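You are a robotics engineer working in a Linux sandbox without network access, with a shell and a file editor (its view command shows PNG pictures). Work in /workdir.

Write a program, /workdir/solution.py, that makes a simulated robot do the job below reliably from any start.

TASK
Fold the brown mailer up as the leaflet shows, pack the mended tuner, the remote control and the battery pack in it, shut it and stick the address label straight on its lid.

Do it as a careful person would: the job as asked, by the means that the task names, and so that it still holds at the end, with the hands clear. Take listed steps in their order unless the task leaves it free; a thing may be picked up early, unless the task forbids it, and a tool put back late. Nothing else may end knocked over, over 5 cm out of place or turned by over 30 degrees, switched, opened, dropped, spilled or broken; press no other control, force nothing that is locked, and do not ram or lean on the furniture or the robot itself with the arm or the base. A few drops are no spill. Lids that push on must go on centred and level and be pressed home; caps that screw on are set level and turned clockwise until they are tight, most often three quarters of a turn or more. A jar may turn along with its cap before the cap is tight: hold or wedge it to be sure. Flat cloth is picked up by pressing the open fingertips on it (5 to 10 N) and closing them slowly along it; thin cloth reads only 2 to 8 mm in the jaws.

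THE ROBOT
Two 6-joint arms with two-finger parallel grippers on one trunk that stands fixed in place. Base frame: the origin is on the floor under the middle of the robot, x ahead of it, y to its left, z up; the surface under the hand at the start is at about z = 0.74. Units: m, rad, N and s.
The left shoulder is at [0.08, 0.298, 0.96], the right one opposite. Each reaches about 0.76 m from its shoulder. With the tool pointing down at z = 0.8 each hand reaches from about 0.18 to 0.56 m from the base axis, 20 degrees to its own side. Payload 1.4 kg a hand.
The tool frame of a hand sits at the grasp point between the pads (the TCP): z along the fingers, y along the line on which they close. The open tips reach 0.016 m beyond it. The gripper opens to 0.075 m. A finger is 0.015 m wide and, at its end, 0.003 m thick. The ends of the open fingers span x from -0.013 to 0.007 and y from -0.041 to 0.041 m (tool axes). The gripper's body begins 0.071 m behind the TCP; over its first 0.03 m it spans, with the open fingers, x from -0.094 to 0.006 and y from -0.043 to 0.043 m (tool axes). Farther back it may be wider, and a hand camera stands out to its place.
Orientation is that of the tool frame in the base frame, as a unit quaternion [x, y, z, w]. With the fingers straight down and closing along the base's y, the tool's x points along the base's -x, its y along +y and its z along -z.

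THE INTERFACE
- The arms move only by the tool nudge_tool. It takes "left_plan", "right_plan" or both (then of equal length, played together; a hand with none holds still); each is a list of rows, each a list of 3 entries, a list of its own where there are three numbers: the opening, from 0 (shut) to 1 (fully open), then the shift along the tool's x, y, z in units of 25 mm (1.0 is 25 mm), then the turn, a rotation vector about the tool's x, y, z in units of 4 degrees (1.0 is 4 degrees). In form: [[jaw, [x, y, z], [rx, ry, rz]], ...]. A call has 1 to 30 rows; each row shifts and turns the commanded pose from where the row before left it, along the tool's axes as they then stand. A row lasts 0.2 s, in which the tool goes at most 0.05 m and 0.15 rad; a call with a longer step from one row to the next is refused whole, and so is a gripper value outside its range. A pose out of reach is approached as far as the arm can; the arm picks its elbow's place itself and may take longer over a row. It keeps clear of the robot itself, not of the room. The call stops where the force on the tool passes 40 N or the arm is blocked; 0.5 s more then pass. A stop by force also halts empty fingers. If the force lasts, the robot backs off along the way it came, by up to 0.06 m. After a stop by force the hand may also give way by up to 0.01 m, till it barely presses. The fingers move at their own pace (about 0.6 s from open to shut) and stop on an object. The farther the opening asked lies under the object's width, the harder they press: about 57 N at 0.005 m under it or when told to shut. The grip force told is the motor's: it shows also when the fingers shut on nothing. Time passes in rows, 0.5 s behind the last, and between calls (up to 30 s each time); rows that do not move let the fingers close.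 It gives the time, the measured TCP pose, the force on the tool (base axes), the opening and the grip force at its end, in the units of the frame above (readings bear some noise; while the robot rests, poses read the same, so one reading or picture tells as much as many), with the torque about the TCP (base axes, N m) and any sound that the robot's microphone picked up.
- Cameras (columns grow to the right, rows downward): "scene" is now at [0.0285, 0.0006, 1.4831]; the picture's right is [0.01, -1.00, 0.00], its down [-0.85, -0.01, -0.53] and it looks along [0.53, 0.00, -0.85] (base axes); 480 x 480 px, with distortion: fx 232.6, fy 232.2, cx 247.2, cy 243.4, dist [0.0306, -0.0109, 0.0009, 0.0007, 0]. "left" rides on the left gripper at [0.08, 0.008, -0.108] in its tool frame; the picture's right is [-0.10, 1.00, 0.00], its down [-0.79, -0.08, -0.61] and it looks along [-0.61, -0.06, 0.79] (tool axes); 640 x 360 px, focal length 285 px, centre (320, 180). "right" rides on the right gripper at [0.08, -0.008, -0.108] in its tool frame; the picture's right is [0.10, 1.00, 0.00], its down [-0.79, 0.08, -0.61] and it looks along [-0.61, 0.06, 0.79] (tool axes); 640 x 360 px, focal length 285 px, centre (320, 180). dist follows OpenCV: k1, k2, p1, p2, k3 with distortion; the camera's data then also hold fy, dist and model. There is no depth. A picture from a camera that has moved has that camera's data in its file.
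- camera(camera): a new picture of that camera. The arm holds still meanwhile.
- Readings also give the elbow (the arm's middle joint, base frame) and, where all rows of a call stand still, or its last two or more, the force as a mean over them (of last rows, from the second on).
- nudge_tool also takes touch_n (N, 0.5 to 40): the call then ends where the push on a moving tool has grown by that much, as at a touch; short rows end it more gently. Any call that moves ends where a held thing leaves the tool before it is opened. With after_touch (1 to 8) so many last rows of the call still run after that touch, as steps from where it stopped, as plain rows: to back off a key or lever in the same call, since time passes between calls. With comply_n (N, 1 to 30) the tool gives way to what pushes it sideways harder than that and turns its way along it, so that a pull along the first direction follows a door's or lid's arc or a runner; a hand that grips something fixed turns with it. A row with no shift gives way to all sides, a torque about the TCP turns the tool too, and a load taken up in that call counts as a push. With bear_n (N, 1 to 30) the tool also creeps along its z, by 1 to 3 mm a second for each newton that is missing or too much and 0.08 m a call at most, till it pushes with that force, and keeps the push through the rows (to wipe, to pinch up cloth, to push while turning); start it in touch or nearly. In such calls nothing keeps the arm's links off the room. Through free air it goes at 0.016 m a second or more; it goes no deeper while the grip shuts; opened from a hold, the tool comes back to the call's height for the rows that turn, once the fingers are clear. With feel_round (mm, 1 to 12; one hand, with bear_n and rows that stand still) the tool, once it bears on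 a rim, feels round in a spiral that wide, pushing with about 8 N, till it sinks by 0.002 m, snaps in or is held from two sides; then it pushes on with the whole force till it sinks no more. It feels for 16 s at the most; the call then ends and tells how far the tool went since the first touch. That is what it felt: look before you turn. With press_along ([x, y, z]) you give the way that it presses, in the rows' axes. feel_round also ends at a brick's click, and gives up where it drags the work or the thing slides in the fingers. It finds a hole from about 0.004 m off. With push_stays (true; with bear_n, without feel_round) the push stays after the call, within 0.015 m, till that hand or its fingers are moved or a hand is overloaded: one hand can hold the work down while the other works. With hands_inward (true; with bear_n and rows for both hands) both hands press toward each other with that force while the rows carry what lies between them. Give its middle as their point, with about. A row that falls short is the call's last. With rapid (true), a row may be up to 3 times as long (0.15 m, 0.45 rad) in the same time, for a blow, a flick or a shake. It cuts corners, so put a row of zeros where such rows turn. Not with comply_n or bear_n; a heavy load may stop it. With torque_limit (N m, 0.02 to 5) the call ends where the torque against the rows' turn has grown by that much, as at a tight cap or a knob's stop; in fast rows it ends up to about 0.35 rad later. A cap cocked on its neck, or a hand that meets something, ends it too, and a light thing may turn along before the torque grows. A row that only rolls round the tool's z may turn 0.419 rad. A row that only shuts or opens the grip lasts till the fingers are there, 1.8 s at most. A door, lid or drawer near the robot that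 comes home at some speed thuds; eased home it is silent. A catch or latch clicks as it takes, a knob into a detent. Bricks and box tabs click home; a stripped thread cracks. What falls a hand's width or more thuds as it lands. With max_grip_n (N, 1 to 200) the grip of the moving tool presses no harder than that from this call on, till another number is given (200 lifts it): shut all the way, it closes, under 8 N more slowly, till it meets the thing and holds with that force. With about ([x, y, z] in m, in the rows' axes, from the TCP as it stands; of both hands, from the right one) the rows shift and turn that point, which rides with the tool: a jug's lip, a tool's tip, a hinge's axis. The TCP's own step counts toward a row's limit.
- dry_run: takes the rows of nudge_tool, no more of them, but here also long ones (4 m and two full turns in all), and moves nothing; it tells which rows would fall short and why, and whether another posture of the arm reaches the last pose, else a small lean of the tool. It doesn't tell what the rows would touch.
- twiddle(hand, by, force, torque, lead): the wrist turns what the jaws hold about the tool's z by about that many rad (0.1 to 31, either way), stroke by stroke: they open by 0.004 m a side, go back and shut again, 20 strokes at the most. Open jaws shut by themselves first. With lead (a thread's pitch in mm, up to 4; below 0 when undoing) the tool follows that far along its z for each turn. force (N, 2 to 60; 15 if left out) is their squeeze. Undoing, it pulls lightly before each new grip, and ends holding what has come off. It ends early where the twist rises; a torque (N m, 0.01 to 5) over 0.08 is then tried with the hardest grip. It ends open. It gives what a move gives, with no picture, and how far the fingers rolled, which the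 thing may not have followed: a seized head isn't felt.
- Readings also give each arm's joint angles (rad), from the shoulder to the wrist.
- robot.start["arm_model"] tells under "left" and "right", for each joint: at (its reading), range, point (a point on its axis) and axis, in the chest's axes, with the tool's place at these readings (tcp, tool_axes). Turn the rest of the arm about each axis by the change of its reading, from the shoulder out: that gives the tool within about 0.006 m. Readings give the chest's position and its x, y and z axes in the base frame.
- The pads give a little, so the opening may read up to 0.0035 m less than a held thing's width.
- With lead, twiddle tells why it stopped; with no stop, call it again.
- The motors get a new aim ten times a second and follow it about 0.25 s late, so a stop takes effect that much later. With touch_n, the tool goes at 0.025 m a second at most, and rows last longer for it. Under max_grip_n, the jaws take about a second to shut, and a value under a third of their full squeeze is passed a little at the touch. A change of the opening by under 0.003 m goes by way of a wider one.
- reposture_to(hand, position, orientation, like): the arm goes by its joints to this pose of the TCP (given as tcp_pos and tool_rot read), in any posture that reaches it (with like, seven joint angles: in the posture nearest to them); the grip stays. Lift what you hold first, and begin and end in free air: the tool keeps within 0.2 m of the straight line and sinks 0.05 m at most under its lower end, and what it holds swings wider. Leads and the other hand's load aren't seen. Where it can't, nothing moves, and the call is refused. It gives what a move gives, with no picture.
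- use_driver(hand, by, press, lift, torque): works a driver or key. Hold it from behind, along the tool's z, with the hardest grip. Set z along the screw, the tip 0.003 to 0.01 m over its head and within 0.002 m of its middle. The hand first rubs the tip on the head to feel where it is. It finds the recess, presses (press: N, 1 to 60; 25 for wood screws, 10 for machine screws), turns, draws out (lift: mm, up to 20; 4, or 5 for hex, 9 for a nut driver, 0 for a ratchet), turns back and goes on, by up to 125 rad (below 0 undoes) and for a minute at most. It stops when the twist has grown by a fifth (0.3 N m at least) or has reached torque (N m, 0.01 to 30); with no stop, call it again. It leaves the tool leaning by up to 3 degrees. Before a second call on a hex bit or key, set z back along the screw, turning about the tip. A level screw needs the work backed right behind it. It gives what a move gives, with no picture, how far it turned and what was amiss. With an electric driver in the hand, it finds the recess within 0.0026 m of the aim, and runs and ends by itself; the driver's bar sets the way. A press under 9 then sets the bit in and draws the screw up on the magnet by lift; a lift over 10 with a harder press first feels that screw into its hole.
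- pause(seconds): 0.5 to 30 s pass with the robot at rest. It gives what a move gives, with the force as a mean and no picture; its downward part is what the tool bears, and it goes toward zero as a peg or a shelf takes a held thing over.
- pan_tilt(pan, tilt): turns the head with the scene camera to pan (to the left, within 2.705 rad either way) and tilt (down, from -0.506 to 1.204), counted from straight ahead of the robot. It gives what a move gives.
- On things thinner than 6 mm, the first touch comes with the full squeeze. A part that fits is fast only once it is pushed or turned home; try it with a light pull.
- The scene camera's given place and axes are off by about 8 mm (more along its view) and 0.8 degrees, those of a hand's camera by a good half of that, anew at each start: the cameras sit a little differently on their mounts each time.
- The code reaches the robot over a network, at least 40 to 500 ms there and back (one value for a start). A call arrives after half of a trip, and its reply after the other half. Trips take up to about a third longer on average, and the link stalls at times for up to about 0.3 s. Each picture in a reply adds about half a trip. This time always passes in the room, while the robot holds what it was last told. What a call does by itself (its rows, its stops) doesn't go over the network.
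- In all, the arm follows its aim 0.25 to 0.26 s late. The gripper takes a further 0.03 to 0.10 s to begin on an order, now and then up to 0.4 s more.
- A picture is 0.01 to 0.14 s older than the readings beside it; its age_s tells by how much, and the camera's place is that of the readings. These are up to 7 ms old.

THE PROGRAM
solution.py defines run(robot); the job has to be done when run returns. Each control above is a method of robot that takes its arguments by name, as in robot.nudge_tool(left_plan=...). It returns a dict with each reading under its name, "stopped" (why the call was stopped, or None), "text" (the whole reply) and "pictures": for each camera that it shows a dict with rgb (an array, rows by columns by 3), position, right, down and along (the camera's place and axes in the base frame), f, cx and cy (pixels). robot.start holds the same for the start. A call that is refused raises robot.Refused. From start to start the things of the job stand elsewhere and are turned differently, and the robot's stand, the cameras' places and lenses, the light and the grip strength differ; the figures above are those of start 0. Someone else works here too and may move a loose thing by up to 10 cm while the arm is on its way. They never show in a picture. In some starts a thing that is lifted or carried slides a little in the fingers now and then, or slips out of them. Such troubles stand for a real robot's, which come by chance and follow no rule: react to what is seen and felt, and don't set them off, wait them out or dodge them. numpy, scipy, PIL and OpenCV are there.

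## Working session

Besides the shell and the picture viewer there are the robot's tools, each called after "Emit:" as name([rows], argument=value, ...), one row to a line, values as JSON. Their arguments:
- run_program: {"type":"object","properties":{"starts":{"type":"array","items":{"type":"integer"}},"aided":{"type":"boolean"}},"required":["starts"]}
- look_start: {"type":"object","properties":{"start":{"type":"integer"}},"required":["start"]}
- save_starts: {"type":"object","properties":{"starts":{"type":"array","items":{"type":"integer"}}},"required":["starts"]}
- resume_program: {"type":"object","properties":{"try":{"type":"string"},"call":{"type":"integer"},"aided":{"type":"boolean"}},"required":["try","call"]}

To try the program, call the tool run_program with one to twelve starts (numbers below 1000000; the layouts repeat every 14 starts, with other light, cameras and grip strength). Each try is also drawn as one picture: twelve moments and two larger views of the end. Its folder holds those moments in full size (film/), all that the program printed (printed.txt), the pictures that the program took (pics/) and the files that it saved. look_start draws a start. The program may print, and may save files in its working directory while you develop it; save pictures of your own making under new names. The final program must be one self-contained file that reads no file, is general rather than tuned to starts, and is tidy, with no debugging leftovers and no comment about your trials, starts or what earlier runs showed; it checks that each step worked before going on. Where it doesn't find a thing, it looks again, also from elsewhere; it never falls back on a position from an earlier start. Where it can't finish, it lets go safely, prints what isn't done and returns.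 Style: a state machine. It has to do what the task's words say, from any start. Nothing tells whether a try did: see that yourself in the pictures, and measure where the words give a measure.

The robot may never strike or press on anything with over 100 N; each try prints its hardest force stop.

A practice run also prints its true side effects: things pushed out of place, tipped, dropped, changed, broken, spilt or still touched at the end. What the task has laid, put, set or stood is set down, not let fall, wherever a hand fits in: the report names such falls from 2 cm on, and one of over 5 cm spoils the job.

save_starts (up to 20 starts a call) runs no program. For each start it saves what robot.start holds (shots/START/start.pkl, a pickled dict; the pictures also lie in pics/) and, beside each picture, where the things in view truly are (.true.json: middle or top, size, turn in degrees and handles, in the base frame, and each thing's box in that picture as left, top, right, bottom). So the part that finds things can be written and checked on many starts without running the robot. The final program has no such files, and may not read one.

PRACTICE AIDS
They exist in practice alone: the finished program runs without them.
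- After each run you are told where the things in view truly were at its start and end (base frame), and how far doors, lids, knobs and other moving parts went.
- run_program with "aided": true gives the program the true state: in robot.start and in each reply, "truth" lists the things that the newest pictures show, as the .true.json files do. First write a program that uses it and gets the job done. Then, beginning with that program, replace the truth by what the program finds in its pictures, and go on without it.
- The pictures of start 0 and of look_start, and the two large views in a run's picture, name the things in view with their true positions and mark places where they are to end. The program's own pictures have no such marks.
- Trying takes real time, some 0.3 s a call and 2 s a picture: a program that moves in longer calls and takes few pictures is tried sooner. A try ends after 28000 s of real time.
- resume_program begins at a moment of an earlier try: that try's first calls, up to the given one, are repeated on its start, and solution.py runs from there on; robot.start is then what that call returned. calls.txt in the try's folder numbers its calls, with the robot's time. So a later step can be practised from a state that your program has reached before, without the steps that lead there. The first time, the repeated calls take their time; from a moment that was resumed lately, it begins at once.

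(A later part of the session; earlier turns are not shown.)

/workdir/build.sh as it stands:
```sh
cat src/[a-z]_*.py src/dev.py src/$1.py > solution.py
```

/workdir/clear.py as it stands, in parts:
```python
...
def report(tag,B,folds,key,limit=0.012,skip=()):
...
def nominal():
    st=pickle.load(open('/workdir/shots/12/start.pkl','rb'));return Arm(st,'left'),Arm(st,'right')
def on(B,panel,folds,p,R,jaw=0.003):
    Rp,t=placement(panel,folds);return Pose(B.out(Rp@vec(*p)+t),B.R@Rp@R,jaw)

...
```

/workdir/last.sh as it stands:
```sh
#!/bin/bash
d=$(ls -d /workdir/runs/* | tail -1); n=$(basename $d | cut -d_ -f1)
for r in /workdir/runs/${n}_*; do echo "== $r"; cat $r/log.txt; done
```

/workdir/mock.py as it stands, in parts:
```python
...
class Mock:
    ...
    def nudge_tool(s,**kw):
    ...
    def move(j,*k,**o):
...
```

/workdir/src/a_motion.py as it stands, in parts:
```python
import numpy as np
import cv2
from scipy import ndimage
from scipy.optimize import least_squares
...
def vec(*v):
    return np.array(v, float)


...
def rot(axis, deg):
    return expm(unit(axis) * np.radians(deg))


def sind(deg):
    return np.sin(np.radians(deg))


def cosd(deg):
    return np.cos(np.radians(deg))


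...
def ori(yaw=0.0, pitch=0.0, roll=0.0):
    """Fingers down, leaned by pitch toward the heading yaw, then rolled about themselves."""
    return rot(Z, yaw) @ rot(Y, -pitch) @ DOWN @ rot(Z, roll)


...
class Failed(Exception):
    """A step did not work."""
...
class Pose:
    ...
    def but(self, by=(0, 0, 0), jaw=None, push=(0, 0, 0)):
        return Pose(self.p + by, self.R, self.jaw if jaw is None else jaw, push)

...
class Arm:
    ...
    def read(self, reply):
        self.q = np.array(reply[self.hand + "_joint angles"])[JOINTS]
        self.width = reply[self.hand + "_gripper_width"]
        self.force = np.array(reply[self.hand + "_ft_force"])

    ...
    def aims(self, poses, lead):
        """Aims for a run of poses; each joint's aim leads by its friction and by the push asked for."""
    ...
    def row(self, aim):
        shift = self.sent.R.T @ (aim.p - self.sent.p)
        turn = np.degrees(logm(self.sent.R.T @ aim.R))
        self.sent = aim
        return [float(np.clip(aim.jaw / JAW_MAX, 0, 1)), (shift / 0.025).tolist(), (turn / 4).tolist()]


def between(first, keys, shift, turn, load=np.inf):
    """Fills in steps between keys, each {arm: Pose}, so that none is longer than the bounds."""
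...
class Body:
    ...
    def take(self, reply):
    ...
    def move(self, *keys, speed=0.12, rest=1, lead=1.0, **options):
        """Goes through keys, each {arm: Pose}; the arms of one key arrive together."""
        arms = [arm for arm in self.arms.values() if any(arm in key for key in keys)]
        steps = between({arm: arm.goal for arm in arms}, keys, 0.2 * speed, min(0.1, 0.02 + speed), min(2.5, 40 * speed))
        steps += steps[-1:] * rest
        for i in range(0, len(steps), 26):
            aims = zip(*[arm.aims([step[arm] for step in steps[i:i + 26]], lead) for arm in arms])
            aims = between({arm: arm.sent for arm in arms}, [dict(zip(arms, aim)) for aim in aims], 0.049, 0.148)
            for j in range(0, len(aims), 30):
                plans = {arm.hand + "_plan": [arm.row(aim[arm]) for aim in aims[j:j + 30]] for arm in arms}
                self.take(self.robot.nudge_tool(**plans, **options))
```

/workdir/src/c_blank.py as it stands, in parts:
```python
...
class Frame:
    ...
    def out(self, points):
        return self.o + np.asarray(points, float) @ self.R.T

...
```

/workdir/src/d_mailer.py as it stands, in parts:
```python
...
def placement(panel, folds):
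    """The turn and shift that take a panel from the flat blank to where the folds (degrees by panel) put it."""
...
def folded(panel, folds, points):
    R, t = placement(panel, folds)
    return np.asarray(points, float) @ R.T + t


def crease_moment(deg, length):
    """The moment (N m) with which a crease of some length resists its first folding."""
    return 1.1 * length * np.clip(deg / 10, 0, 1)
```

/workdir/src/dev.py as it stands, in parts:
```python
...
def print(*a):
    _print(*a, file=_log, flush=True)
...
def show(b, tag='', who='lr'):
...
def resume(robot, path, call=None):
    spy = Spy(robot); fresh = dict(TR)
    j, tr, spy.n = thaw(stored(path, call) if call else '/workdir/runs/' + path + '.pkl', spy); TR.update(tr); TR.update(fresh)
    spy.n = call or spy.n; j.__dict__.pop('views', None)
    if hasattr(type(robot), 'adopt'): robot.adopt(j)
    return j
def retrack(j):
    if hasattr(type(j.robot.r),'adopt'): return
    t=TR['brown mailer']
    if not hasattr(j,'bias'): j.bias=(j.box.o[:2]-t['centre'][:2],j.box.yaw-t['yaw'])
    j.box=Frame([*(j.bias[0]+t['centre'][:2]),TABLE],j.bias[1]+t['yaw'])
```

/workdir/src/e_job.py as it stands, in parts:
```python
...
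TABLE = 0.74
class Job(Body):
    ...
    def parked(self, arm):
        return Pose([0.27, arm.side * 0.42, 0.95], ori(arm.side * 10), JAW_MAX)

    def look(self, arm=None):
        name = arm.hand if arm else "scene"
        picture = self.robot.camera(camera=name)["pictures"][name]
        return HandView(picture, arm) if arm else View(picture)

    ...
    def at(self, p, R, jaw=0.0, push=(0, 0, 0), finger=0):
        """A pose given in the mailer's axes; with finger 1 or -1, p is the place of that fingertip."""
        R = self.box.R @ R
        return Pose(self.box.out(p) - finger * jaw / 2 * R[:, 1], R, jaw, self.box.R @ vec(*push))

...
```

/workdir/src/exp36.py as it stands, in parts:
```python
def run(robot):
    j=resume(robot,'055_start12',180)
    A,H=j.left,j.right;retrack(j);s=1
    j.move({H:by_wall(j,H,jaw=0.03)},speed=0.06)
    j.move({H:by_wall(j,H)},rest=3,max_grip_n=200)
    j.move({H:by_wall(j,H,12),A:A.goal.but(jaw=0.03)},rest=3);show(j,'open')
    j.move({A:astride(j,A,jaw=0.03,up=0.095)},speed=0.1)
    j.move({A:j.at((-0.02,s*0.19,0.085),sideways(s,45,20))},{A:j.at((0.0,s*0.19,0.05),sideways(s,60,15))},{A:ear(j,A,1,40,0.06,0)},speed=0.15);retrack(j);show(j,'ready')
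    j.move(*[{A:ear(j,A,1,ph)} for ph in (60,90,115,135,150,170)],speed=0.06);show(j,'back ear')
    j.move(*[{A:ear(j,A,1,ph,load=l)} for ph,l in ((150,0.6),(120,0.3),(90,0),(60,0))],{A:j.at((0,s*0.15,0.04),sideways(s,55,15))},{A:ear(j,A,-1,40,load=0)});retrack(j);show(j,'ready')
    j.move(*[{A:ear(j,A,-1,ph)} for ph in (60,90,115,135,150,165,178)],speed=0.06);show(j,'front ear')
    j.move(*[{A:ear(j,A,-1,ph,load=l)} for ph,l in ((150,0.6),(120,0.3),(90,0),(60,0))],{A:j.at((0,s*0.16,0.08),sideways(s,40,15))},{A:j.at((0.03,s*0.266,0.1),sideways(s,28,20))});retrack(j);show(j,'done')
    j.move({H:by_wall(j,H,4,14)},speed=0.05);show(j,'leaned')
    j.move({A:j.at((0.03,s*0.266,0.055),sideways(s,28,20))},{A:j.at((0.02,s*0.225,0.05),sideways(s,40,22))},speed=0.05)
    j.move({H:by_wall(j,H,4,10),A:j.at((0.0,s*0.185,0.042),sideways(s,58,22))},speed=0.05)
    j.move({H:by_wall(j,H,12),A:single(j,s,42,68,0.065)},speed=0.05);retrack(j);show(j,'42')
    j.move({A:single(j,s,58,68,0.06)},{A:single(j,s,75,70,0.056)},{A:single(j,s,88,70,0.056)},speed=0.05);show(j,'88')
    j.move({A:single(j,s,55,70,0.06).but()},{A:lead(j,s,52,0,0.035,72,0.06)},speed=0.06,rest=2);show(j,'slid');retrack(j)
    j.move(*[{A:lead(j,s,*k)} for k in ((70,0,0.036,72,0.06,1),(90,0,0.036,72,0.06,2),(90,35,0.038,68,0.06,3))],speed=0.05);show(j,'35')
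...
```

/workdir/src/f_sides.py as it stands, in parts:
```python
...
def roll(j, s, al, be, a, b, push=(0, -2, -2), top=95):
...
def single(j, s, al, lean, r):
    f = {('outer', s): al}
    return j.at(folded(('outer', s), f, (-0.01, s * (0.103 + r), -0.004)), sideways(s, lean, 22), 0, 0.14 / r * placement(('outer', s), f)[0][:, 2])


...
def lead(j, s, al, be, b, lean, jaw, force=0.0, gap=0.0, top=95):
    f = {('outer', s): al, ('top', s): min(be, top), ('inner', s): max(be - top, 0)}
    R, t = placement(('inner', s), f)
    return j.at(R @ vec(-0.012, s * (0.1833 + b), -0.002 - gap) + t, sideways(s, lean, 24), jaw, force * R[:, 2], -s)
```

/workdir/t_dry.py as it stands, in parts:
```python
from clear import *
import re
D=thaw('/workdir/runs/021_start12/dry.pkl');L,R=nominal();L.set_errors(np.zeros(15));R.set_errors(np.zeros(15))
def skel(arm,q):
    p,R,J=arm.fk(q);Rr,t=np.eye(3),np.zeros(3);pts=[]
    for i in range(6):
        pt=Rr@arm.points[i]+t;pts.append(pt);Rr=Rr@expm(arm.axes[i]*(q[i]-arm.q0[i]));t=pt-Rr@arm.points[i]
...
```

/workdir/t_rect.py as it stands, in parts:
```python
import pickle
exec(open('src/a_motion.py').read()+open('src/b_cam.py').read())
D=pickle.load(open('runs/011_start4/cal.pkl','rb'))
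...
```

```bash
cd /workdir && bash last.sh | cut -c1-250
```

```text
== /workdir/runs/058_start12
#205 461s loose 0.013: box(423,-7,741) y-3 t0 F=85 B=89 lfe=90 rfe=90 lo=90 lt=70 li=105 ro=90 rt=93 ri=87 lw=1 | l(-8,95,37)e(2,-4,7)r(-1,-0,0)F(-7,3,6) r(7,-100,23)e(-4,-6,-5)r(-2,1,0)F(-3,-4,12)
#206 463s slid: box(426,-7,741) y-4 t0 F=85 B=89 lfe=90 rfe=90 lo=90 lt=69 li=108 ro=90 rt=93 ri=87 lw=1 | l(3,99,34)e(-11,-1,6)r(0,2,-0)F(-2,-1,4) r(8,-100,23)e(-3,-5,-5)r(-2,1,-0)F(-3,-4,13)
   !! stopped in row 2 (left hand): the held thing left the tool; the commanded pose is now the measured one
#207 464s 0: box(427,-7,741) y-4 t0 F=85 B=89 lfe=90 rfe=90 lo=90 lt=69 li=109 ro=90 rt=93 ri=87 lw=1 | l(5,97,35)e(-21,-3,23)r(0,1,-1)F(-1,1,1) r(12,-99,26)e(1,-5,-2)r(-1,1,-1)F(-1,-3,4)
#208 465s 4: box(430,-7,742) y-6 t0 F=85 B=89 lfe=90 rfe=90 lo=90 lt=70 li=109 ro=90 rt=93 ri=88 rw=-1 | l(19,97,18)e(-7,-3,6)r(0,1,-1)F(-3,-1,17) r(13,-100,27)e(2,-5,-1)r(-1,0,-1)F(1,-1,1)
   !! stopped in row 7 (left hand): the held thing left the tool; the commanded pose is now the measured one
#209 467s 10: box(430,-7,742) y-6 t0 F=85 B=89 lfe=90 rfe=90 lo=90 lt=70 li=109 ro=90 rt=93 ri=88 rw=-1 | l(20,96,19)e(-6,-4,7)r(0,1,-1)F(-2,-1,5) r(13,-100,28)e(2,-5,-0)r(-1,0,-2)F(-0,-0,2)
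#210 469s shut 0.0086: box(430,-7,742) y-6 t0 F=85 B=88 lfe=90 rfe=90 lo=90 lt=72 li=108 ro=90 rt=92 ri=88 rw=-1 | l(19,98,17)e(-7,-2,5)r(1,1,-1)F(-5,1,22) r(14,-100,28)e(3,-5,-0)r(-1,0,-2)F(1,-0,-0)
   !! heard: click, click
#211 471s open: box(417,-3,741) y-6 t0 F=85 B=88 lfe=90 rfe=90 lo=90 lt=82 li=97 ro=90 rt=91 ri=89 rw=-1 | l(2,99,26)e(1,-1,-1)r(-0,-0,0)F(4,-2,-2) r(4,-99,24)e(-6,1,-4)r(0,1,1)F(2,3,-2)
#213 473s off: box(417,-3,741) y-6 t0 lfe=90 rfe=90 lo=90 lt=82 li=97 ro=90 rt=91 ri=89 lw=1 rw=-1 | l(-1,102,98)e(-1,2,-2)r(0,1,-0)F(-0,1,-2) r(-1,-101,98)e(-1,-1,-2)r(0,0,0)F(1,-1,-2)
#215 476s off: box(417,-3,741) y-6 t0 lfe=90 rfe=90 lt=82 ro=90 rt=91 ri=89 rw=-1 | l(-179,419,209)e(-2,2,-1)r(-0,1,-0)F(-4,-3,-2) r(-128,-421,209)e(-3,0,-1)r(-0,1,0)F(-3,2,-2)
```

```bash
cd /workdir
cat > src/g_lid.py <<'EOF'


def wing(j, A, th, lid, ph, al, jaw=0.0, push=(0, 0, 0), out=0.0, a=0.192, w=0.042):
    s = A.side
    out -= 0.014
    P = j.on(('wing', s), {'back': th, 'lid': lid, ('wing', s): ph}, (a + out * sind(al), s * (0.092 + w + out * cosd(al)), 0.0015), ori(-s * (90 + al), 90, -s * 90), jaw)
    return P.but(push=j.box.R @ vec(*push))
EOF
cat > /tmp/c.py <<'EOF'
import sys;sys.path.insert(0,'/workdir')
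from clear import *
L,R=nominal()
j=Job.__new__(Job)
TRAY={'front':88,'back':89,**{(k,s):90 for k in ('outer','top','inner','front ear','back ear') for s in (1,-1)}}
for x in (0.42,0.47):
    j.box=B=Frame([x,0,TABLE],0);print('x',x)
    def F(lid,ph,tu): return {**TRAY,'lid':lid,'tuck':tu,('wing',1):ph,('wing',-1):ph}
    sk=('wing+','wing-')
    for ta in (0,45,90,135):
        Rp,t=placement('tuck',F(0,0,ta))
        report(f'tuck{ta}',B,F(0,0,ta),{R:wing(j,R,89,0,0,30,a=0.212),L:j.at(Rp@vec(0.31,0.035,-0.004)+t,rot(Y,np.interp(ta,(0,45,135),(18,5,-25)))@ori(-90,50))},skip=sk+('tuck',))
    for lid,ph,al in ((0,0,30),(40,0,30),(70,0,30),(70,0,15),(10,0,30),(10,45,35),(10,85,40)):
        report(f'w{lid,ph,al}',B,F(lid,ph,70),{A:wing(j,A,89,lid,ph,al,a=0.212) for A in (L,R)},skip=sk)
EOF
python3 /tmp/c.py
```

```text
x 0.42
tuck0 | r q[  6  37  86  47  30 -79] | l q[ 18  53  33  82  38 -56] MISS9
tuck45 | r q[  6  37  86  47  30 -79] | l q[ 21  32  68  61  43 -59]
tuck90 | r q[  6  37  86  47  30 -79] | l q[ 24  17  99  30  49 -58]
tuck135 | r q[  6  37  86  47  30 -79] | l q[ 25  14 118   4  55 -62]
w(0, 0, 30) | l q[  6  37  86  48  30 -79] | r q[  6  37  86  47  30 -79]
w(40, 0, 30) | l q[  8  16 140 -24  36 -79] | r q[  8  16 139 -24  36 -79]
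w(70, 0, 30) | l q[ 10  37 156 -82  38 -88] MISS5 | r q[ 10  37 156 -82  39 -88] MISS5
w(70, 0, 15) | l q[  3  43 149 -82  18 -89] | r q[  3  43 149 -82  18 -89]
w(10, 0, 30) | l q[  6  28 102  30  31 -78] | r q[  6  28 102  30  31 -78]
w(10, 45, 35) | l q[ 19   9 141 -30  71 -18] | r q[ 19   9 141 -30  71 -18]
w(10, 85, 40) | l q[ 38  11 135 -20 118  18] f-/tuck:1 plate/tuck:1 f+/tuck:7 | r q[ 38  11 135 -20 118  18] f+/tuck:0 plate/tuck:1 f-/tuck:7
x 0.47
tuck0 | r q[  5  50  65  58  30 -80] JUMP | l q[ 16  58  24  76  37 -51] MISS22
tuck45 | r q[  5  50  65  58  30 -80] | l q[ 18  49  40  74  42 -62]
tuck90 | r q[  5  50  65  58  30 -80] | l q[ 21  28  84  37  48 -61]
tuck135 | r q[  5  50  65  58  30 -80] | l q[ 22  23 105   9  53 -64]
w(0, 0, 30) | l q[  5  49  65  58  30 -80] | r q[  5  50  65  58  30 -80]
w(40, 0, 30) | l q[  7  24 127 -18  35 -81] | r q[  7  24 127 -18  35 -81]
w(70, 0, 30) | l q[  8  42 146 -81  38 -85] | r q[  8  42 146 -81  38 -85]
w(70, 0, 15) | l q[  3  46 137 -76  17 -87] | r q[  3  46 137 -76  17 -87]
w(10, 0, 30) | l q[  5  39  85  38  31 -80] | r q[  5  39  85  38  31 -80]
w(10, 45, 35) | l q[ 16  18 129 -26  68 -20] | r q[ 17  18 129 -26  68 -20]
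w(10, 85, 40) | l q[ 33  19 125 -20 114  15] f-/tuck:1 plate/tuck:1 f+/tuck:7 | r q[ 33  19 125 -20 114  15] f+/tuck:0 plate/tuck:1 f-/tuck:7
```

```bash
cd /workdir && python3 - <<'EOF'
s=open('src/a_motion.py').read()
i=s.index("        for i in range(0, len(steps), 26):")
s=s[:i]+'''        for i in range(0, len(steps), 26):
            aims = zip(*[arm.aims([step[arm] for step in steps[i:i + 26]], lead) for arm in arms])
            self.play([dict(zip(arms, aim)) for aim in aims], options)

    def play(self, aims, options):
        """Sends aims as rows. A stop because the fingers lost touch is passed over; any other one fails the step."""
        while aims:
            before = {arm: arm.sent for arm in self.arms.values()}
            aims = between({arm: arm.sent for arm in aims[0]}, aims, 0.049, 0.148)
            plans = {arm.hand + "_plan": [arm.row(aim[arm]) for aim in aims[:30]] for arm in aims[0]}
            self.take(self.robot.nudge_tool(**plans, **options))
            stop = re.search(r"stopped in row (\\d+).*left the tool", self.reply["text"])
            if stop:
                aims = [{**before, **aim} for aim in aims[int(stop[1]) - 1:]]
            elif self.reply["stopped"]:
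                for arm in self.arms.values():
                    arm.q_goal, arm.goal = arm.q.copy(), arm.now
                raise Failed("the arms were stopped: " + str(self.reply["stopped"]))
            else:
                aims = aims[30:]
'''
s=s.replace("import numpy as np\nimport cv2\n","import re\n\nimport cv2\nimport numpy as np\n")
open('src/a_motion.py','w').write(s)
EOF
cat >> src/g_lid.py <<'EOF'


def on_tuck(j, A, lid, ta, load=1.0, r=0.045):
    Rp, t = placement('tuck', {'back': 89, 'lid': lid, 'tuck': ta})
    R = rot(Y, np.interp(lid + ta, (35, 160), (5, -20))) @ ori(-A.side * 90, 50)
    return j.at(Rp @ vec(0.262 + r, A.side * 0.03, -0.003) + t, R, 0, load * crease_moment(max(ta, 0), 0.176) / r * Rp[:, 2])


def on_wing(j, A, lid, ph, load=1.0, down=0.0, w=0.036):
    s = A.side
    Rp, t = placement(('wing', s), {'back': 89, 'lid': lid, ('wing', s): ph})
    R = ori(-s * np.interp(ph, (45, 110), (92, 75)), 65)
    return j.at(Rp @ vec(0.226, s * (0.092 + w), -0.003) + t, R, 0, load * 0.125 / w * Rp[:, 2] - down * Z)


def over_ridge(j, A, lid, ta, r, b, down=0.0, up=0.0):
    f = {'back': 89, 'lid': lid, 'tuck': ta}
    P, Q = folded('tuck', f, (0.262 + r, A.side * 0.025, -0.001)), folded('lid', f, (0.262 - b, A.side * 0.025, -0.003))
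    d = Q - P
    return j.at((P + Q) / 2 + up * Z, rot(Y, -np.degrees(np.arctan2(d[2], d[0]))) @ ori(-A.side * 90, 35), np.linalg.norm(d), -down * Z)
EOF
cat > src/exp38.py <<'EOF'
def run(robot):
    j=resume(robot,'058_start12',215)
    L,R=j.left,j.right;retrack(j)
    def W(A,lid,ph,al,jaw=0,down=0,out=0): return wing(j,A,89,lid,ph,al,jaw,(0,0,-down),out,a=0.208)
    j.move({R:W(R,0,0,30,0.05,out=0.07)},speed=0.2);j.move({R:W(R,0,0,30,0.05)},speed=0.08)
    j.move({R:W(R,0,0,30)},rest=4,max_grip_n=60);show(j,f'pinch {R.width}')
    j.move({R:W(R,0,0,30,down=4)},{R:W(R,18,0,30,down=5)},{R:W(R,36,0,30,down=4)},speed=0.05);show(j,'lid');retrack(j)
    j.move({L:on_tuck(j,L,35,-15,0).but(0.12*Y)},{L:on_tuck(j,L,35,-15,0)},speed=0.2)
    j.move(*[{L:on_tuck(j,L,35,ta)} for ta in (0,30,60,90,125)],speed=0.05);j.look();show(j,'tuck')
    j.move(*[{L:on_tuck(j,L,35,ta,l)} for ta,l in ((90,0.4),(50,0))],{L:on_tuck(j,L,35,45,0).but(0.12*Y)});retrack(j)
    j.move({R:W(R,15,0,25,down=3),L:W(L,15,0,25,0.05,out=0.07)});j.move({L:W(L,15,0,25,0.05)},speed=0.08)
    j.move({L:W(L,15,0,25)},rest=4,max_grip_n=60);show(j,f'pinch {L.width}')
    j.move(*[{A:W(A,10,ph,al,down=2) for A in (L,R)} for ph,al in ((25,20),(50,15),(75,15))],speed=0.05);j.look();show(j,'twisted')
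    j.move({A:W(A,14,38,18) for A in (L,R)},speed=0.08);j.move({A:W(A,14,38,18,0.04) for A in (L,R)},rest=4,max_grip_n=200)
    j.move({A:W(A,14,38,18,0.04,out=0.06) for A in (L,R)},{A:on_wing(j,A,14,20,0,w=0.085) for A in (L,R)},{A:on_wing(j,A,14,15,0,w=0.04) for A in (L,R)});j.look();retrack(j);show(j,'off')
    j.move(*[{A:on_wing(j,A,14,ph,l,d) for A in (L,R)} for ph,l,d in ((40,0,0),(60,0.5,0.5),(85,1,0.5),(110,1,0.5))],speed=0.04);j.look();show(j,'110');retrack(j)
    for lid in (30,42,56):
        j.move({A:on_wing(j,A,lid,110,1,1.7) for A in (L,R)},speed=0.04);show(j,f'lid{lid}')
    j.move({A:on_wing(j,A,56,88,0,1) for A in (L,R)},{A:on_wing(j,A,56,88,0).but(A.side*0.04*Y) for A in (L,R)},speed=0.06);j.look();show(j,'free')
EOF
bash build.sh exp38 && python3 mock.py 12
```

```text
time 56 calls 19
#228 38s twisted <- rbody:19; miss right 0.0039 [ 0.6384  0.4111  2.7261 -1.4359  1.962
#232 46s off <- miss right 0.0042 [ 0.1902  0.3804  2.711  -1.342   0.915
```

Emit:
resume_program(try="058_start12", call=215, aided=true)

```text
start 12: the program ran to its end; ended at 530 s after 24 calls; force stops 0; side effects: none; picture: runs/059_start12/film.png
truly, at the start (base frame, m): brown mailer middle [0.362, -0.005, 0.741], turned -93.0 degrees; mended tuner middle [0.496, 0.295, 0.749], turned -1.0 degrees; brown mailer inside top [0.366, -0.006, 0.743], turned -93.0 degrees; remote control middle [0.332, 0.303, 0.748], turned -89.0 degrees; battery pack middle [0.663, 0.245, 0.748], turned -66.0 degrees; address label middle [0.358, -0.433, 0.815], turned -68.0 degrees; brown mailer left inner wall middle [0.374, 0.213, 0.741], turned to 0.0 degrees (shut 90.0, open 0.0); brown mailer left wall top middle [0.372, 0.174, 0.741], turned to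 0.0 degrees (shut 90.0, open 0.0); brown mailer right outer wall middle [0.354, -0.145, 0.741], turned to 0.0 degrees (shut 90.0, open 0.0); brown mailer right front ear middle [0.256, -0.129, 0.741], turned to -0.0 degrees (shut 90.0, open 0.0); brown mailer left outer wall middle [0.37, 0.134, 0.741], turned to 0.0 degrees (shut 90.0, open 0.0); brown mailer right wall top middle [0.352, -0.185, 0.741], turned to 0.0 degrees (shut 90.0, open 0.0); brown mailer front wall middle [0.262, 0.0, 0.741], turned to 0.0 degrees (shut 90.0, open 0.0); brown mailer left front ear middle [0.27, 0.129, 0.741], turned to -0.0 degrees (shut 90.0, open 0.0); brown mailer right inner wall middle [0.35, -0.224, 0.741], turned to 0.0 degrees (shut 90.0, open 0.0); brown mailer right back ear middle [0.454, -0.14, 0.741], turned to 0.0 degrees (shut 90.0, open 0.0)
truly, at the end (base frame, m): brown mailer middle [0.258, -0.013, 0.741], turned -98.0 degrees; mended tuner middle [0.496, 0.295, 0.749], turned -1.0 degrees; brown mailer inside top [0.262, -0.014, 0.743], turned -98.0 degrees; remote control middle [0.332, 0.303, 0.748], turned -89.0 degrees; battery pack middle [0.663, 0.245, 0.748], turned -66.0 degrees; address label middle [0.358, -0.433, 0.815], turned -68.0 degrees; brown mailer right lid wing middle [0.268, -0.13, 0.868], turned to 34.9 degrees (shut 90.0, open 0.0); brown mailer left lid wing middle [0.301, 0.096, 0.868], turned to 35.4 degrees (shut 90.0, open 0.0); brown mailer right back ear middle [0.278, -0.117, 0.776], turned to 89.6 degrees (shut 90.0, open 0.0); brown mailer right wall top middle [0.244, -0.112, 0.814], turned to 90.5 degrees (shut 90.0, open 0.0); brown mailer left wall top middle [0.273, 0.086, 0.815], turned to 86.3 degrees (shut 90.0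, open 0.0); brown mailer right outer wall middle [0.243, -0.116, 0.778], turned to 89.6 degrees (shut 90.0, open 0.0); brown mailer left outer wall middle [0.273, 0.089, 0.778], turned to 89.6 degrees (shut 90.0, open 0.0); brown mailer right inner wall middle [0.244, -0.108, 0.778], turned to 89.0 degrees (shut 90.0, open 0.0); brown mailer left inner wall middle [0.272, 0.082, 0.779], turned to 93.1 degrees (shut 90.0, open 0.0); brown mailer left front ear middle [0.235, 0.092, 0.779], turned to 89.5 degrees (shut 90.0, open 0.0)
truly, parts that move: brown mailer left inner wall turns from 90 (shut) to 0 (open) degrees: 0 at the start, 0 to 111.2 on the way, 93.1 at the end; brown mailer left wall top turns from 90 (shut) to 0 (open) degrees: 0 at the start, 0 to 86.3 on the way, 86.3 at the end; brown mailer right outer wall turns from 90 (shut) to 0 (open) degrees: 0 at the start, 0 to 90.3 on the way, 89.6 at the end; brown mailer right front ear turns from 90 (shut) to 0 (open) degrees: -0 at the start, -0 to 90 on the way, 89.5 at the end; brown mailer left outer wall turns from 90 (shut) to 0 (open) degrees: 0 at the start, 0 to 90.3 on the way, 89.6 at the end; brown mailer right wall top turns from 90 (shut) to 0 (open) degrees: 0 at the start, 0 to 93.1 on the way, 90.5 at the end; brown mailer front wall turns from 90 (shut) to 0 (open) degrees: 0 at the start, 0 to 85.1 on the way, 84.7 at the end; brown mailer left front ear turns from 90 (shut) to 0 (open) degrees: -0 at the start, -0 to 90.3 on the way, 89.5 at the end
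```

```bash
cd /workdir && bash last.sh | cut -c1-250
```

```text
== /workdir/runs/059_start12
#218 485s pinch 0.0022: box(412,-2,742) y-8 t1 F=85 B=88 Lid=1 T=-1 rfe=90 rbe=90 ro=90 rt=91 ri=89 rw=-1 | l(-193,407,210)e(-1,3,-0)r(-0,1,-0)F(-4,-2,-2) r(64,-121,136)e(-2,1,-2)r(-0,1,0)F(-0,0,-0)
#219 489s lid: box(412,-3,742) y-6 t0 F=85 B=91 Lid=32 T=-1 rfe=90 rbe=90 ro=90 rt=90 ri=89 | l(-193,407,210)e(-1,3,-0)r(-0,1,-0)F(-2,-2,-1) r(25,-123,124)e(-3,-2,-3)r(0,2,-0)F(1,0,3)
#222 498s tuck: box(414,-6,742) y-6 t0 Lid=37 T=13 rfe=90 rbe=90 lt=82 ro=90 rt=90 ri=89 lw=-3 rw=-1 | l(11,31,171)e(35,1,33)r(-1,-9,2)F(-3,4,12) r(31,-124,122)e(-3,-3,-5)r(-1,-1,0)F(2,-0,1)
#226 506s pinch 0.0022: box(385,-7,750) y5 t4 rfe=90 rbe=90 lo=90 lt=82 li=97 ro=90 rt=90 ri=89 lw=-2 rw=4 | l(50,122,133)e(-0,1,-4)r(1,0,0)F(5,1,-0) r(55,-133,130)e(5,-12,-8)r(-2,-0,-1)F(-3,-1,4)
   !! miss left 0.0031 [ 0.722   0.4253  2.7685 -1.4359  2.0854  0.085 ]
   !! miss right 0.0057 [ 0.6961  0.3479  2.8078 -1.4359  1.9344  0.0274]
#228 512s twisted: box(389,12,749) y-2 t3 lfe=90 rfe=90 rbe=90 lo=90 lt=82 li=97 ro=90 rt=90 ri=89 lw=78 rw=71 | l(24,105,121)e(-4,6,-15)r(3,4,0)F(-1,3,2) r(25,-99,131)e(-2,0,-5)r(0,4,-1)F(-1,-3,6)
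   !! miss left 0.0034 [ 0.2522  0.3731  2.7608 -1.3212  1.0169 -0.2371]
   !! miss right 0.0059 [ 0.2134  0.3486  2.7768 -1.3665  0.8525 -0.3159]
#232 520s off: box(387,6,741) y2 t0 Lid=14 rbe=90 lo=90 lt=83 li=97 ro=90 rt=90 ri=89 lw=39 rw=35 | l(38,128,159)e(1,-1,-1)r(-0,0,-0)F(-1,1,-2) r(40,-135,158)e(2,-0,-2)r(-0,-0,0)F(1,-0,-1)
#234 522s 110: box(349,-7,741) y-3 t0 Lid=15 T=1 rbe=90 lo=90 lt=83 li=96 rt=90 ri=89 lw=39 rw=35 | l(13,78,160)e(2,-6,7)r(-1,-2,-1)F(5,1,-0) r(12,-78,156)e(1,6,3)r(1,-1,1)F(4,-1,-0)
#235 525s lid30: box(293,-15,741) y-7 t0 Lid=18 T=1 rbe=90 lo=90 lt=85 li=94 ro=90 rt=90 ri=89 lw=37 rw=35 | l(-5,82,141)e(3,-2,5)r(-1,-2,-1)F(2,1,-1) r(-7,-82,139)e(1,2,4)r(1,-1,0)F(5,-2,-1)
#236 527s lid42: box(278,-14,741) y-7 t0 Lid=19 rbe=90 lo=90 lt=86 li=93 ro=90 rt=90 ri=89 lw=36 rw=35 | l(-16,82,124)e(4,-2,5)r(-1,-2,-1)F(0,3,4) r(-18,-82,123)e(2,2,5)r(1,-1,1)F(0,-2,2)
#237 528s lid56: box(261,-13,741) y-8 t0 Lid=19 rbe=90 lo=90 lt=86 li=93 ro=90 rt=90 ri=89 lw=35 rw=35 | l(-25,81,102)e(3,-3,5)r(-1,-1,-1)F(1,2,2) r(-27,-81,100)e(0,3,3)r(1,-1,1)F(1,-3,2)
#239 530s free: box(258,-13,741) y-8 t0 lfe=90 rbe=90 lo=90 lt=86 li=93 ro=90 rt=90 ri=89 lw=35 rw=35 | l(-30,140,96)e(-0,3,-0)r(1,0,-0)F(-1,-2,-1) r(-28,-138,95)e(-2,0,-1)r(-0,0,0)F(-0,2,-4)
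```

```bash
cd /workdir
cat > /tmp/c.py <<'EOF'
import sys;sys.path.insert(0,'/workdir')
from clear import *
L,R=nominal()
j=Job.__new__(Job)
TRAY={'front':88,'back':89,**{(k,s):90 for k in ('outer','top','inner','front ear','back ear') for s in (1,-1)}}
for x in (0.45,0.5):
    j.box=B=Frame([x,0,TABLE],0);print('x',x)
    def F(lid,l,r): return {**TRAY,'lid':lid,('wing',1):l,('wing',-1):r}
    sk=('wing+','wing-')
    def push(lid,ph,yaw,pitch):
        Rp,t=placement(('wing',1),F(lid,ph,0));return j.at(Rp@vec(0.215,0.092+0.045,-0.003)+t,ori(yaw,pitch))
    for lid,l,r,al,yaw,pitch in ((0,0,0,45,-112,45),(0,45,0,45,-95,55),(0,110,0,45,-70,62),(10,110,50,45,-70,62),(15,110,98,45,-70,62),(30,110,98,48,-70,62),(45,110,96,52,-70,62),(52,110,94,52,-70,62)):
        report(f'{lid,l,r,al}',B,F(lid,l,r),{R:wing(j,R,89,lid,r,al,a=0.222,w=0.046),L:push(lid,l,yaw,pitch)},skip=sk)
EOF
python3 /tmp/c.py
```

```text
x 0.45
(0, 0, 0, 45) | r q[  9  44  67  61  46 -77] | l q[   8   53   49   82   46 -103] MISS11
(0, 45, 0, 45) | r q[  9  44  67  61  46 -77] | l q[  6  40  76  61  35 -87]
(0, 110, 0, 45) | r q[  9  44  67  61  46 -77] | l q[ 14  20 117  -4  43 -35]
(10, 110, 50, 45) | r q[ 21  11 127 -10  79 -16] | l q[ 14  19 121  -7  43 -35]
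(15, 110, 98, 45) | r q[ 40  17 124 -10 129  31] f+/tuck:11 | l q[ 14  18 123  -9  43 -35]
(30, 110, 98, 48) | r q[ 45  21 138 -41 137  26] f+/tuck:6 plate/tuck:11 | l q[ 15  19 129 -15  44 -34] f+/tuck:5 f-/tuck:5 f+/lid:11
(45, 110, 96, 52) | r q[ 48  36 146 -79 141  14] f+/tuck:1 plate/tuck:5 f-/tuck:8 cam/table:17 | l q[ 15  21 132 -21  44 -34] f-/tuck:2 f+/lid:5 f-/lid:5 f+/tuck:8 plate/tuck:12
(52, 110, 94, 52) | r q[ 48  39 145 -82 142  12] MISS12 f+/tuck:0 f-/tuck:0 plate/tuck:0 cam/table:7 wrist@251,880 | l q[ 15  23 133 -24  44 -33] f+/lid:3 f-/lid:3 f-/tuck:3 f+/tuck:8
x 0.5
(0, 0, 0, 45) | r q[  8  62  32  78  45 -78] | l q[   8   62   33   82   46 -100] MISS22
(0, 45, 0, 45) | r q[  8  62  32  78  45 -78] | l q[  6  55  50  74  35 -89]
(0, 110, 0, 45) | r q[  8  62  32  78  45 -78] | l q[ 12  29 103   2  41 -37]
(10, 110, 50, 45) | r q[ 18  20 114  -6  77 -18] | l q[ 12  28 108  -1  42 -37]
(15, 110, 98, 45) | r q[ 36  24 115 -10 125  27] f+/tuck:11 | l q[ 12  27 110  -3  42 -36]
(30, 110, 98, 48) | r q[ 39  27 129 -40 132  22] f+/tuck:6 plate/tuck:11 | l q[ 13  27 115  -8  42 -36] f+/tuck:5 f-/tuck:5 f+/lid:11
(45, 110, 96, 52) | r q[ 41  39 137 -75 134  12] f+/tuck:1 plate/tuck:5 f-/tuck:8 cam/table:17 | l q[ 13  29 119 -14  42 -36] f-/tuck:2 f+/lid:5 f-/lid:5 f+/tuck:8 plate/tuck:12
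(52, 110, 94, 52) | r q[ 42  44 137 -82 135   9] MISS9 f+/tuck:1 f-/tuck:1 plate/tuck:1 cam/table:4 | l q[ 13  30 120 -17  42 -36] f+/lid:3 f-/lid:3 f-/tuck:3 f+/tuck:8
```

```bash
cd /workdir && python3 - <<'EOF'
s=open('src/g_lid.py').read()
s=s.replace("R = ori(-s * np.interp(ph, (45, 110), (92, 75)), 65)","R = ori(-s * np.interp(ph, (45, 110), (92, 78)), 68)").replace("vec(0.226, s * (0.092 + w), -0.003)","vec(0.222, s * (0.092 + w), -0.003)").replace("w=0.036):","w=0.04):")
open('src/g_lid.py','w').write(s)
EOF
cat > src/exp39.py <<'EOF'
def run(robot):
    j=resume(robot,'058_start12',215)
    L,R=j.left,j.right;retrack(j)
    def W(A,lid,ph,al=45,jaw=0,down=0,out=0,inward=0): return wing(j,A,89,lid,ph,al,jaw,(0,-A.side*inward,-down),out,a=0.216,w=0.044)
    j.move({A:W(A,0,0,40,0.05,out=0.06) for A in (L,R)},speed=0.2);j.move({A:W(A,0,0,45,0.05) for A in (L,R)},speed=0.08)
    j.move({A:W(A,0,0) for A in (L,R)},rest=4,max_grip_n=60);show(j,f'pinch {L.width} {R.width}')
    j.move({A:W(A,0,45) for A in (L,R)},speed=0.06)
    j.box=Frame([0.485,0,TABLE],0);j.move({A:W(A,0,45) for A in (L,R)},speed=0.06);j.look();show(j,'moved');retrack(j)
    j.move(*[{L:W(L,5,ph,down=2),R:W(R,5,30,down=2)} for ph in (70,95,125)],speed=0.06);show(j,'twisted')
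    j.move(*[{L:W(L,5,ph)} for ph in (95,62)],speed=0.08);j.move({L:W(L,5,62,jaw=0.03)},rest=4,max_grip_n=200)
    j.move({L:W(L,5,62,jaw=0.03,out=0.055)},{L:on_wing(j,L,5,30,0,w=0.09)},{L:on_wing(j,L,5,30,0)});retrack(j);show(j,'off')
    j.move(*[{R:W(R,10,ph,down=2)} for ph in (65,98)],speed=0.06);j.look();retrack(j);show(j,'R98')
    j.move({L:on_wing(j,L,10,62,0)},{L:on_wing(j,L,15,110,0.75),R:W(R,15,98,down=2,inward=2)},speed=0.04);j.look();show(j,'110');retrack(j)
    for lid,al in ((30,47),(39,49),(48,51)):
        j.move({L:on_wing(j,L,lid,110,0.75,0.7),R:W(R,lid,97,al,down=3,inward=2)},speed=0.04);show(j,f'lid{lid}')
    def top(lid,load=1,up=0): return j.at(folded('lid',{'back':89,'lid':lid},(0.235,0.02,-0.004))+up*Z,ori(-70,35),0,(0,0,-3*load))
    j.move({L:on_wing(j,L,48,88,0),R:W(R,48,92,51,down=3)},{L:on_wing(j,L,48,88,0).but(0.04*Y)},{L:top(48,0,0.035).but(0.11*Y)},{L:top(48,0,0.025)},speed=0.1);j.look();show(j,'over');retrack(j)
    j.move({L:top(48,0)},{L:top(50,0.7)},speed=0.03)
    j.move({R:R.goal.but(jaw=0.025)},rest=4);show(j,'open')
    j.move({R:W(R,48,88,51,0.025,out=0.048)},{R:W(R,48,80,51,0.025,out=0.05).but(-0.07*Y+0.02*Z)},speed=0.06);show(j,'away')
    j.move({L:top(70)},{L:top(88)},speed=0.04);show(j,'closed')
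    j.move({L:top(70,0)},{L:top(55,0,0.02)},speed=0.04);j.look();show(j,'free')
EOF
bash build.sh exp39 && python3 mock.py 12
```

```text
time 62 calls 20
#232 43s lid48 <- miss right 0.0045 [ 0.7364  0.7209  2.4328 -1.4359  2.335; room 8 cam table r 4/4
#234 48s over <- miss right 0.0063 [ 0.7142  0.7009  2.459  -1.4359  2.262; room 11 cam table r 1/17
#236 52s open <- miss right 0.0063 [ 0.7142  0.7009  2.459  -1.4359  2.262; room 11 cam table r 1/6
#237 56s away <- rbody:-1; miss right 0.0137 [ 0.5156  0.3518  2.8586 -1.4359  1.933; room 13 cam table r 1/13
#238 59s closed <- rbody:14
#240 62s free <- rbody:14
```

Emit:
resume_program(try="058_start12", call=215, aided=true)

```text
start 12: the program ran to its end; ended at 541 s after 40 calls; force stops 0; side effects: none; picture: runs/060_start12/film.png
truly, at the start (base frame, m): brown mailer middle [0.362, -0.005, 0.741], turned -93.0 degrees; mended tuner middle [0.496, 0.295, 0.749], turned -1.0 degrees; brown mailer inside top [0.366, -0.006, 0.743], turned -93.0 degrees; remote control middle [0.332, 0.303, 0.748], turned -89.0 degrees; battery pack middle [0.663, 0.245, 0.748], turned -66.0 degrees; address label middle [0.358, -0.433, 0.815], turned -68.0 degrees; brown mailer left inner wall middle [0.374, 0.213, 0.741], turned to 0.0 degrees (shut 90.0, open 0.0); brown mailer left wall top middle [0.372, 0.174, 0.741], turned to 0.0 degrees (shut 90.0, open 0.0); brown mailer right outer wall middle [0.354, -0.145, 0.741], turned to 0.0 degrees (shut 90.0, open 0.0); brown mailer right front ear middle [0.256, -0.129, 0.741], turned to -0.0 degrees (shut 90.0, open 0.0); brown mailer left outer wall middle [0.37, 0.134, 0.741], turned to 0.0 degrees (shut 90.0, open 0.0); brown mailer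 right wall top middle [0.352, -0.185, 0.741], turned to 0.0 degrees (shut 90.0, open 0.0); brown mailer front wall middle [0.262, 0.0, 0.741], turned to 0.0 degrees (shut 90.0, open 0.0); brown mailer left front ear middle [0.27, 0.129, 0.741], turned to -0.0 degrees (shut 90.0, open 0.0); brown mailer right inner wall middle [0.35, -0.224, 0.741], turned to 0.0 degrees (shut 90.0, open 0.0); brown mailer right back ear middle [0.454, -0.14, 0.741], turned to 0.0 degrees (shut 90.0, open 0.0)
truly, at the end (base frame, m): brown mailer middle [0.642, -0.096, 0.741], turned 146.0 degrees; mended tuner middle [0.496, 0.295, 0.749], turned -1.0 degrees; remote control middle [0.332, 0.303, 0.748], turned -89.0 degrees; battery pack middle [0.663, 0.245, 0.748], turned -66.0 degrees; address label middle [0.358, -0.433, 0.815], turned -68.0 degrees; brown mailer right lid wing middle [0.514, -0.075, 0.877], turned to 22.5 degrees (shut 90.0, open 0.0); brown mailer right wall top middle [0.559, -0.04, 0.814], turned to 90.8 degrees (shut 90.0, open 0.0); brown mailer right outer wall middle [0.556, -0.038, 0.778], turned to 89.6 degrees (shut 90.0, open 0.0); brown mailer right front ear middle [0.58, -0.008, 0.779], turned to 89.5 degrees (shut 90.0, open 0.0); brown mailer lid middle [0.605, -0.15, 0.877], turned to 3.3 degrees (shut 90.0, open 0.0); brown mailer tuck flap middle [0.606, -0.148, 0.972], turned to -1.3 degrees (shut 90.0, open 0.0); brown mailer back wall middle [0.605, -0.15, 0.778], turned to 88.1 degrees (shut 90.0, open 0.0); brown mailer front wall middle [0.679, -0.04, 0.778], turned to 84.6 degrees (shut 90.0, open 0.0); brown mailer left lid wing middle [0.706, -0.188, 0.877], turned to 62.5 degrees (shut 90.0, open 0.0); brown mailer left wall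 top middle [0.725, -0.152, 0.815], turned to 82.1 degrees (shut 90.0, open 0.0); brown mailer left inner wall middle [0.722, -0.15, 0.779], turned to 97.2 degrees (shut 90.0, open 0.0)
truly, parts that move: brown mailer left inner wall turns from 90 (shut) to 0 (open) degrees: 0 at the start, 0 to 97.2 on the way, 97.2 at the end; brown mailer left wall top turns from 90 (shut) to 0 (open) degrees: 0 at the start, 0 to 82.2 on the way, 82.1 at the end; brown mailer right outer wall turns from 90 (shut) to 0 (open) degrees: 0 at the start, 0 to 89.6 on the way, 89.6 at the end; brown mailer right front ear turns from 90 (shut) to 0 (open) degrees: -0 at the start, -0 to 89.5 on the way, 89.5 at the end; brown mailer left outer wall turns from 90 (shut) to 0 (open) degrees: 0 at the start, 0 to 89.6 on the way, 89.6 at the end; brown mailer right wall top turns from 90 (shut) to 0 (open) degrees: 0 at the start, 0 to 90.8 on the way, 90.8 at the end; brown mailer front wall turns from 90 (shut) to 0 (open) degrees: 0 at the start, 0 to 84.6 on the way, 84.6 at the end; brown mailer left front ear turns from 90 (shut) to 0 (open) degrees: -0 at the start, -0 to 89.5 on the way, 89.5 at the end
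```

```bash
cd /workdir && bash last.sh | sed -E 's/ (lfe|rfe|lbe|rbe|lo|lt|li|ro|rt|ri)=[0-9]+//g' | cut -c1-250
```

```text
== /workdir/runs/060_start12
#218 486s pinch 0.0022 0.0022: box(412,-2,742) y-7 t0 Lid=1 lw=1 rw=-1 B~88 | l(66,125,138)e(-1,-1,-6)r(-0,1,0)F(3,1,-0) r(65,-126,139)e(-1,-0,-4)r(-0,0,0)F(2,-0,0)
#221 491s moved: box(475,1,745) y0 t3 Lid=3 lw=44 rw=44 B~86 | l(41,115,140)e(-2,-1,-4)r(-0,1,-0)F(-4,2,-0) r(40,-116,141)e(-2,0,-3)r(-0,1,0)F(-5,-0,-0)
#222 496s twisted: box(471,2,741) y-1 t0 Lid=6 T=-3 lw=125 rw=29 B~91 | l(35,73,140)e(2,0,-2)r(-0,-0,-0)F(-3,3,1) r(42,-122,137)e(-1,-0,-5)r(-0,0,0)F(5,2,1)
#225 506s off: box(470,2,742) y-1 t0 Lid=6 lw=62 rw=29 B~91 | l(48,129,152)e(2,0,-6)r(1,0,-0)F(-4,-0,1) r(48,-123,137)e(-2,-1,-6)r(-0,1,0)F(3,1,2)
#227 510s R98: box(595,-1,754) y-67 t7 F=85 B=88 Lid=7 T=-1 rw=32 | l(-149,-18,152)e(1,2,-7)r(-0,1,0)F(-1,-4,1) r(43,-134,134)e(5,-4,-3)r(-1,-1,-1)F(2,-3,2)
   !! miss left 0.1578 [ 0.1879  1.2049  0.42    1.4359  0.5987 -1.9595]
   !! miss left 0.1661 [ 0.194   1.2312  0.42    1.4359  0.5425 -1.9595]
   !! miss right 0.0323 [0.7158 1.0825 0.72   1.4359 2.4349 1.9595]
   !! right hand out of reach, approached as far as the arm can: row 15 (row 15: the arm would meet the other arm; short by 0.008 m and 0.035 rad)
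#231 520s 110: box(659,-90,763) y241 t12 F=85 B=88 Lid=5 T=-1 lw=62 rw=24 | l(-69,-7,139)e(-76,-89,-8)r(21,-16,32)F(-2,-4,-0) r(19,-103,133)e(3,-16,-1)r(0,2,22)F(-5,6,3)
   !! miss left 0.2701 [ 0.4338  1.1637  0.42    1.4359  0.9037 -1.9595]
   !! miss right 0.1185 [0.6029 1.2534 0.42   1.4359 2.3586 1.9595]
   !! left hand out of reach, approached as far as the arm can: row 1 (row 1: the arm would meet the other arm; short by 0.008 m and 0.017 rad) | right hand out of reach, approached as far as the arm can: row 1 (row 1: the arm would meet the other ar
#234 523s lid30: box(659,-90,763) y241 t12 F=85 B=88 Lid=5 T=-1 lw=62 rw=24 | l(-81,-159,140)e(-72,-241,10)r(27,-5,83)F(0,-1,1) r(48,-148,132)e(46,-60,14)r(-9,13,72)F(-0,-0,0)
   !! miss left 0.2712 [ 0.4295  1.1766  0.42    1.4359  0.9223 -1.9595]
   !! miss right 0.1245 [0.6383 1.2967 0.42   1.4359 2.4737 1.9595]
   !! left hand out of reach, approached as far as the arm can: row 1 (row 1: the arm would meet the other arm; short by 0.027 m and 0.14 rad) | right hand out of reach, approached as far as the arm can: row 1 (row 1: the arm would meet the other arm
#237 526s lid39: box(659,-91,763) y241 t12 F=85 B=88 Lid=5 T=-1 lw=62 rw=24 | l(-78,-158,142)e(-61,-241,24)r(28,-6,83)F(-0,-1,-1) r(50,-142,133)e(54,-54,26)r(-13,19,71)F(-1,0,-1)
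   !! miss left 0.2725 [ 0.4275  1.1909  0.42    1.4359  0.9404 -1.9595]
   !! miss right 0.1299 [0.6693 1.3455 0.42   1.4359 2.5898 1.9595]
   !! left hand out of reach, approached as far as the arm can: row 1 (row 1: the arm would meet the other arm; short by 0.023 m and 0.14 rad) | right hand out of reach, approached as far as the arm can: row 1 (row 1: the arm would meet the other arm
#240 528s lid48: box(661,-94,763) y240 t12 F=85 B=88 Lid=4 T=-1 lw=62 rw=24 | l(-78,-158,142)e(-55,-240,38)r(28,-6,83)F(0,-1,-0) r(50,-141,133)e(58,-54,37)r(-17,26,70)F(0,-1,-1)
   !! miss left 0.2892 [ 0.5618  1.0792  0.42    1.4359  1.2894 -1.9595]
   !! miss right 0.1246 [0.6765 1.3487 0.42   1.4359 2.5924 1.9595]
   !! left hand out of reach, approached as far as the arm can: row 1 (row 1: the arm would meet the other arm; short by 0.017 m and 0.14 rad) | right hand out of reach, approached as far as the arm can: row 1 (row 1: the arm would meet the other arm
#244 531s over: box(663,-94,763) y240 t12 F=85 B=88 Lid=4 T=-1 lw=62 rw=24 | l(-83,-158,141)e(-81,-178,-30)r(8,-32,68)F(1,-2,-1) r(49,-140,133)e(57,-50,38)r(-14,27,66)F(-0,0,-0)
   !! miss left 0.1987 [ 0.5684  1.1147  0.42    1.4359  1.3136 -1.9595]
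   !! left hand out of reach, approached as far as the arm can: row 1 (row 1: the arm would meet the other arm; short by 0.015 m and 0.122 rad)
   !! miss right 0.1246 [0.6765 1.3487 0.42   1.4359 2.5924 1.9595]
   !! right hand out of reach, approached as far as the arm can: row 1 (row 1: the arm would meet the other arm; short by 0.032 m and 0.087 rad)
#248 535s open: box(642,-96,741) y236 t0 F=85 B=88 Lid=3 T=-1 lw=62 rw=24 | l(-74,-169,132)e(-70,-189,-11)r(7,-32,69)F(0,-0,-0) r(51,-146,131)e(58,-49,36)r(-15,27,66)F(-2,-0,1)
   !! miss right 0.1405 [0.6435 1.3263 0.42   1.4359 2.6598 1.9595]
   !! right hand out of reach, approached as far as the arm can: row 1 (row 1: the arm would meet the other arm; short by 0.033 m and 0.105 rad)
#250 537s away: box(642,-96,741) y236 t0 F=85 B=88 Lid=3 T=-1 lw=62 rw=22 | l(-74,-169,132)e(-70,-189,-11)r(7,-32,69)F(-0,-1,-1) r(49,-148,131)e(46,-80,12)r(-9,30,57)F(2,-0,-1)
   !! miss left 0.2051 [ 0.5485  1.1901  0.42    1.4359  1.3629 -1.9595]
   !! left hand out of reach, approached as far as the arm can: row 1 (row 1: the arm would meet the other arm; short by 0.011 m and 0.122 rad)
#252 539s closed: box(642,-96,741) y236 t0 F=85 B=88 Lid=3 T=-1 lw=62 rw=22 | l(-75,-169,132)e(-43,-189,46)r(7,-32,69)F(1,-2,0) r(49,-148,131)e(46,-80,12)r(-9,30,57)F(0,0,1)
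   !! miss left 0.2041 [ 0.5593  1.0966  0.42    1.4359  1.3083 -1.9595]
   !! left hand out of reach, approached as far as the arm can: row 1 (row 1: the arm would meet the other arm; short by 0.009 m and 0.122 rad)
#255 541s free: box(642,-96,741) y236 t0 F=85 B=88 Lid=3 T=-1 lw=62 rw=22 | l(-79,-171,130)e(-69,-191,-27)r(7,-32,69)F(1,-0,0) r(49,-148,131)e(46,-80,12)r(-9,30,57)F(1,0,-0)
```

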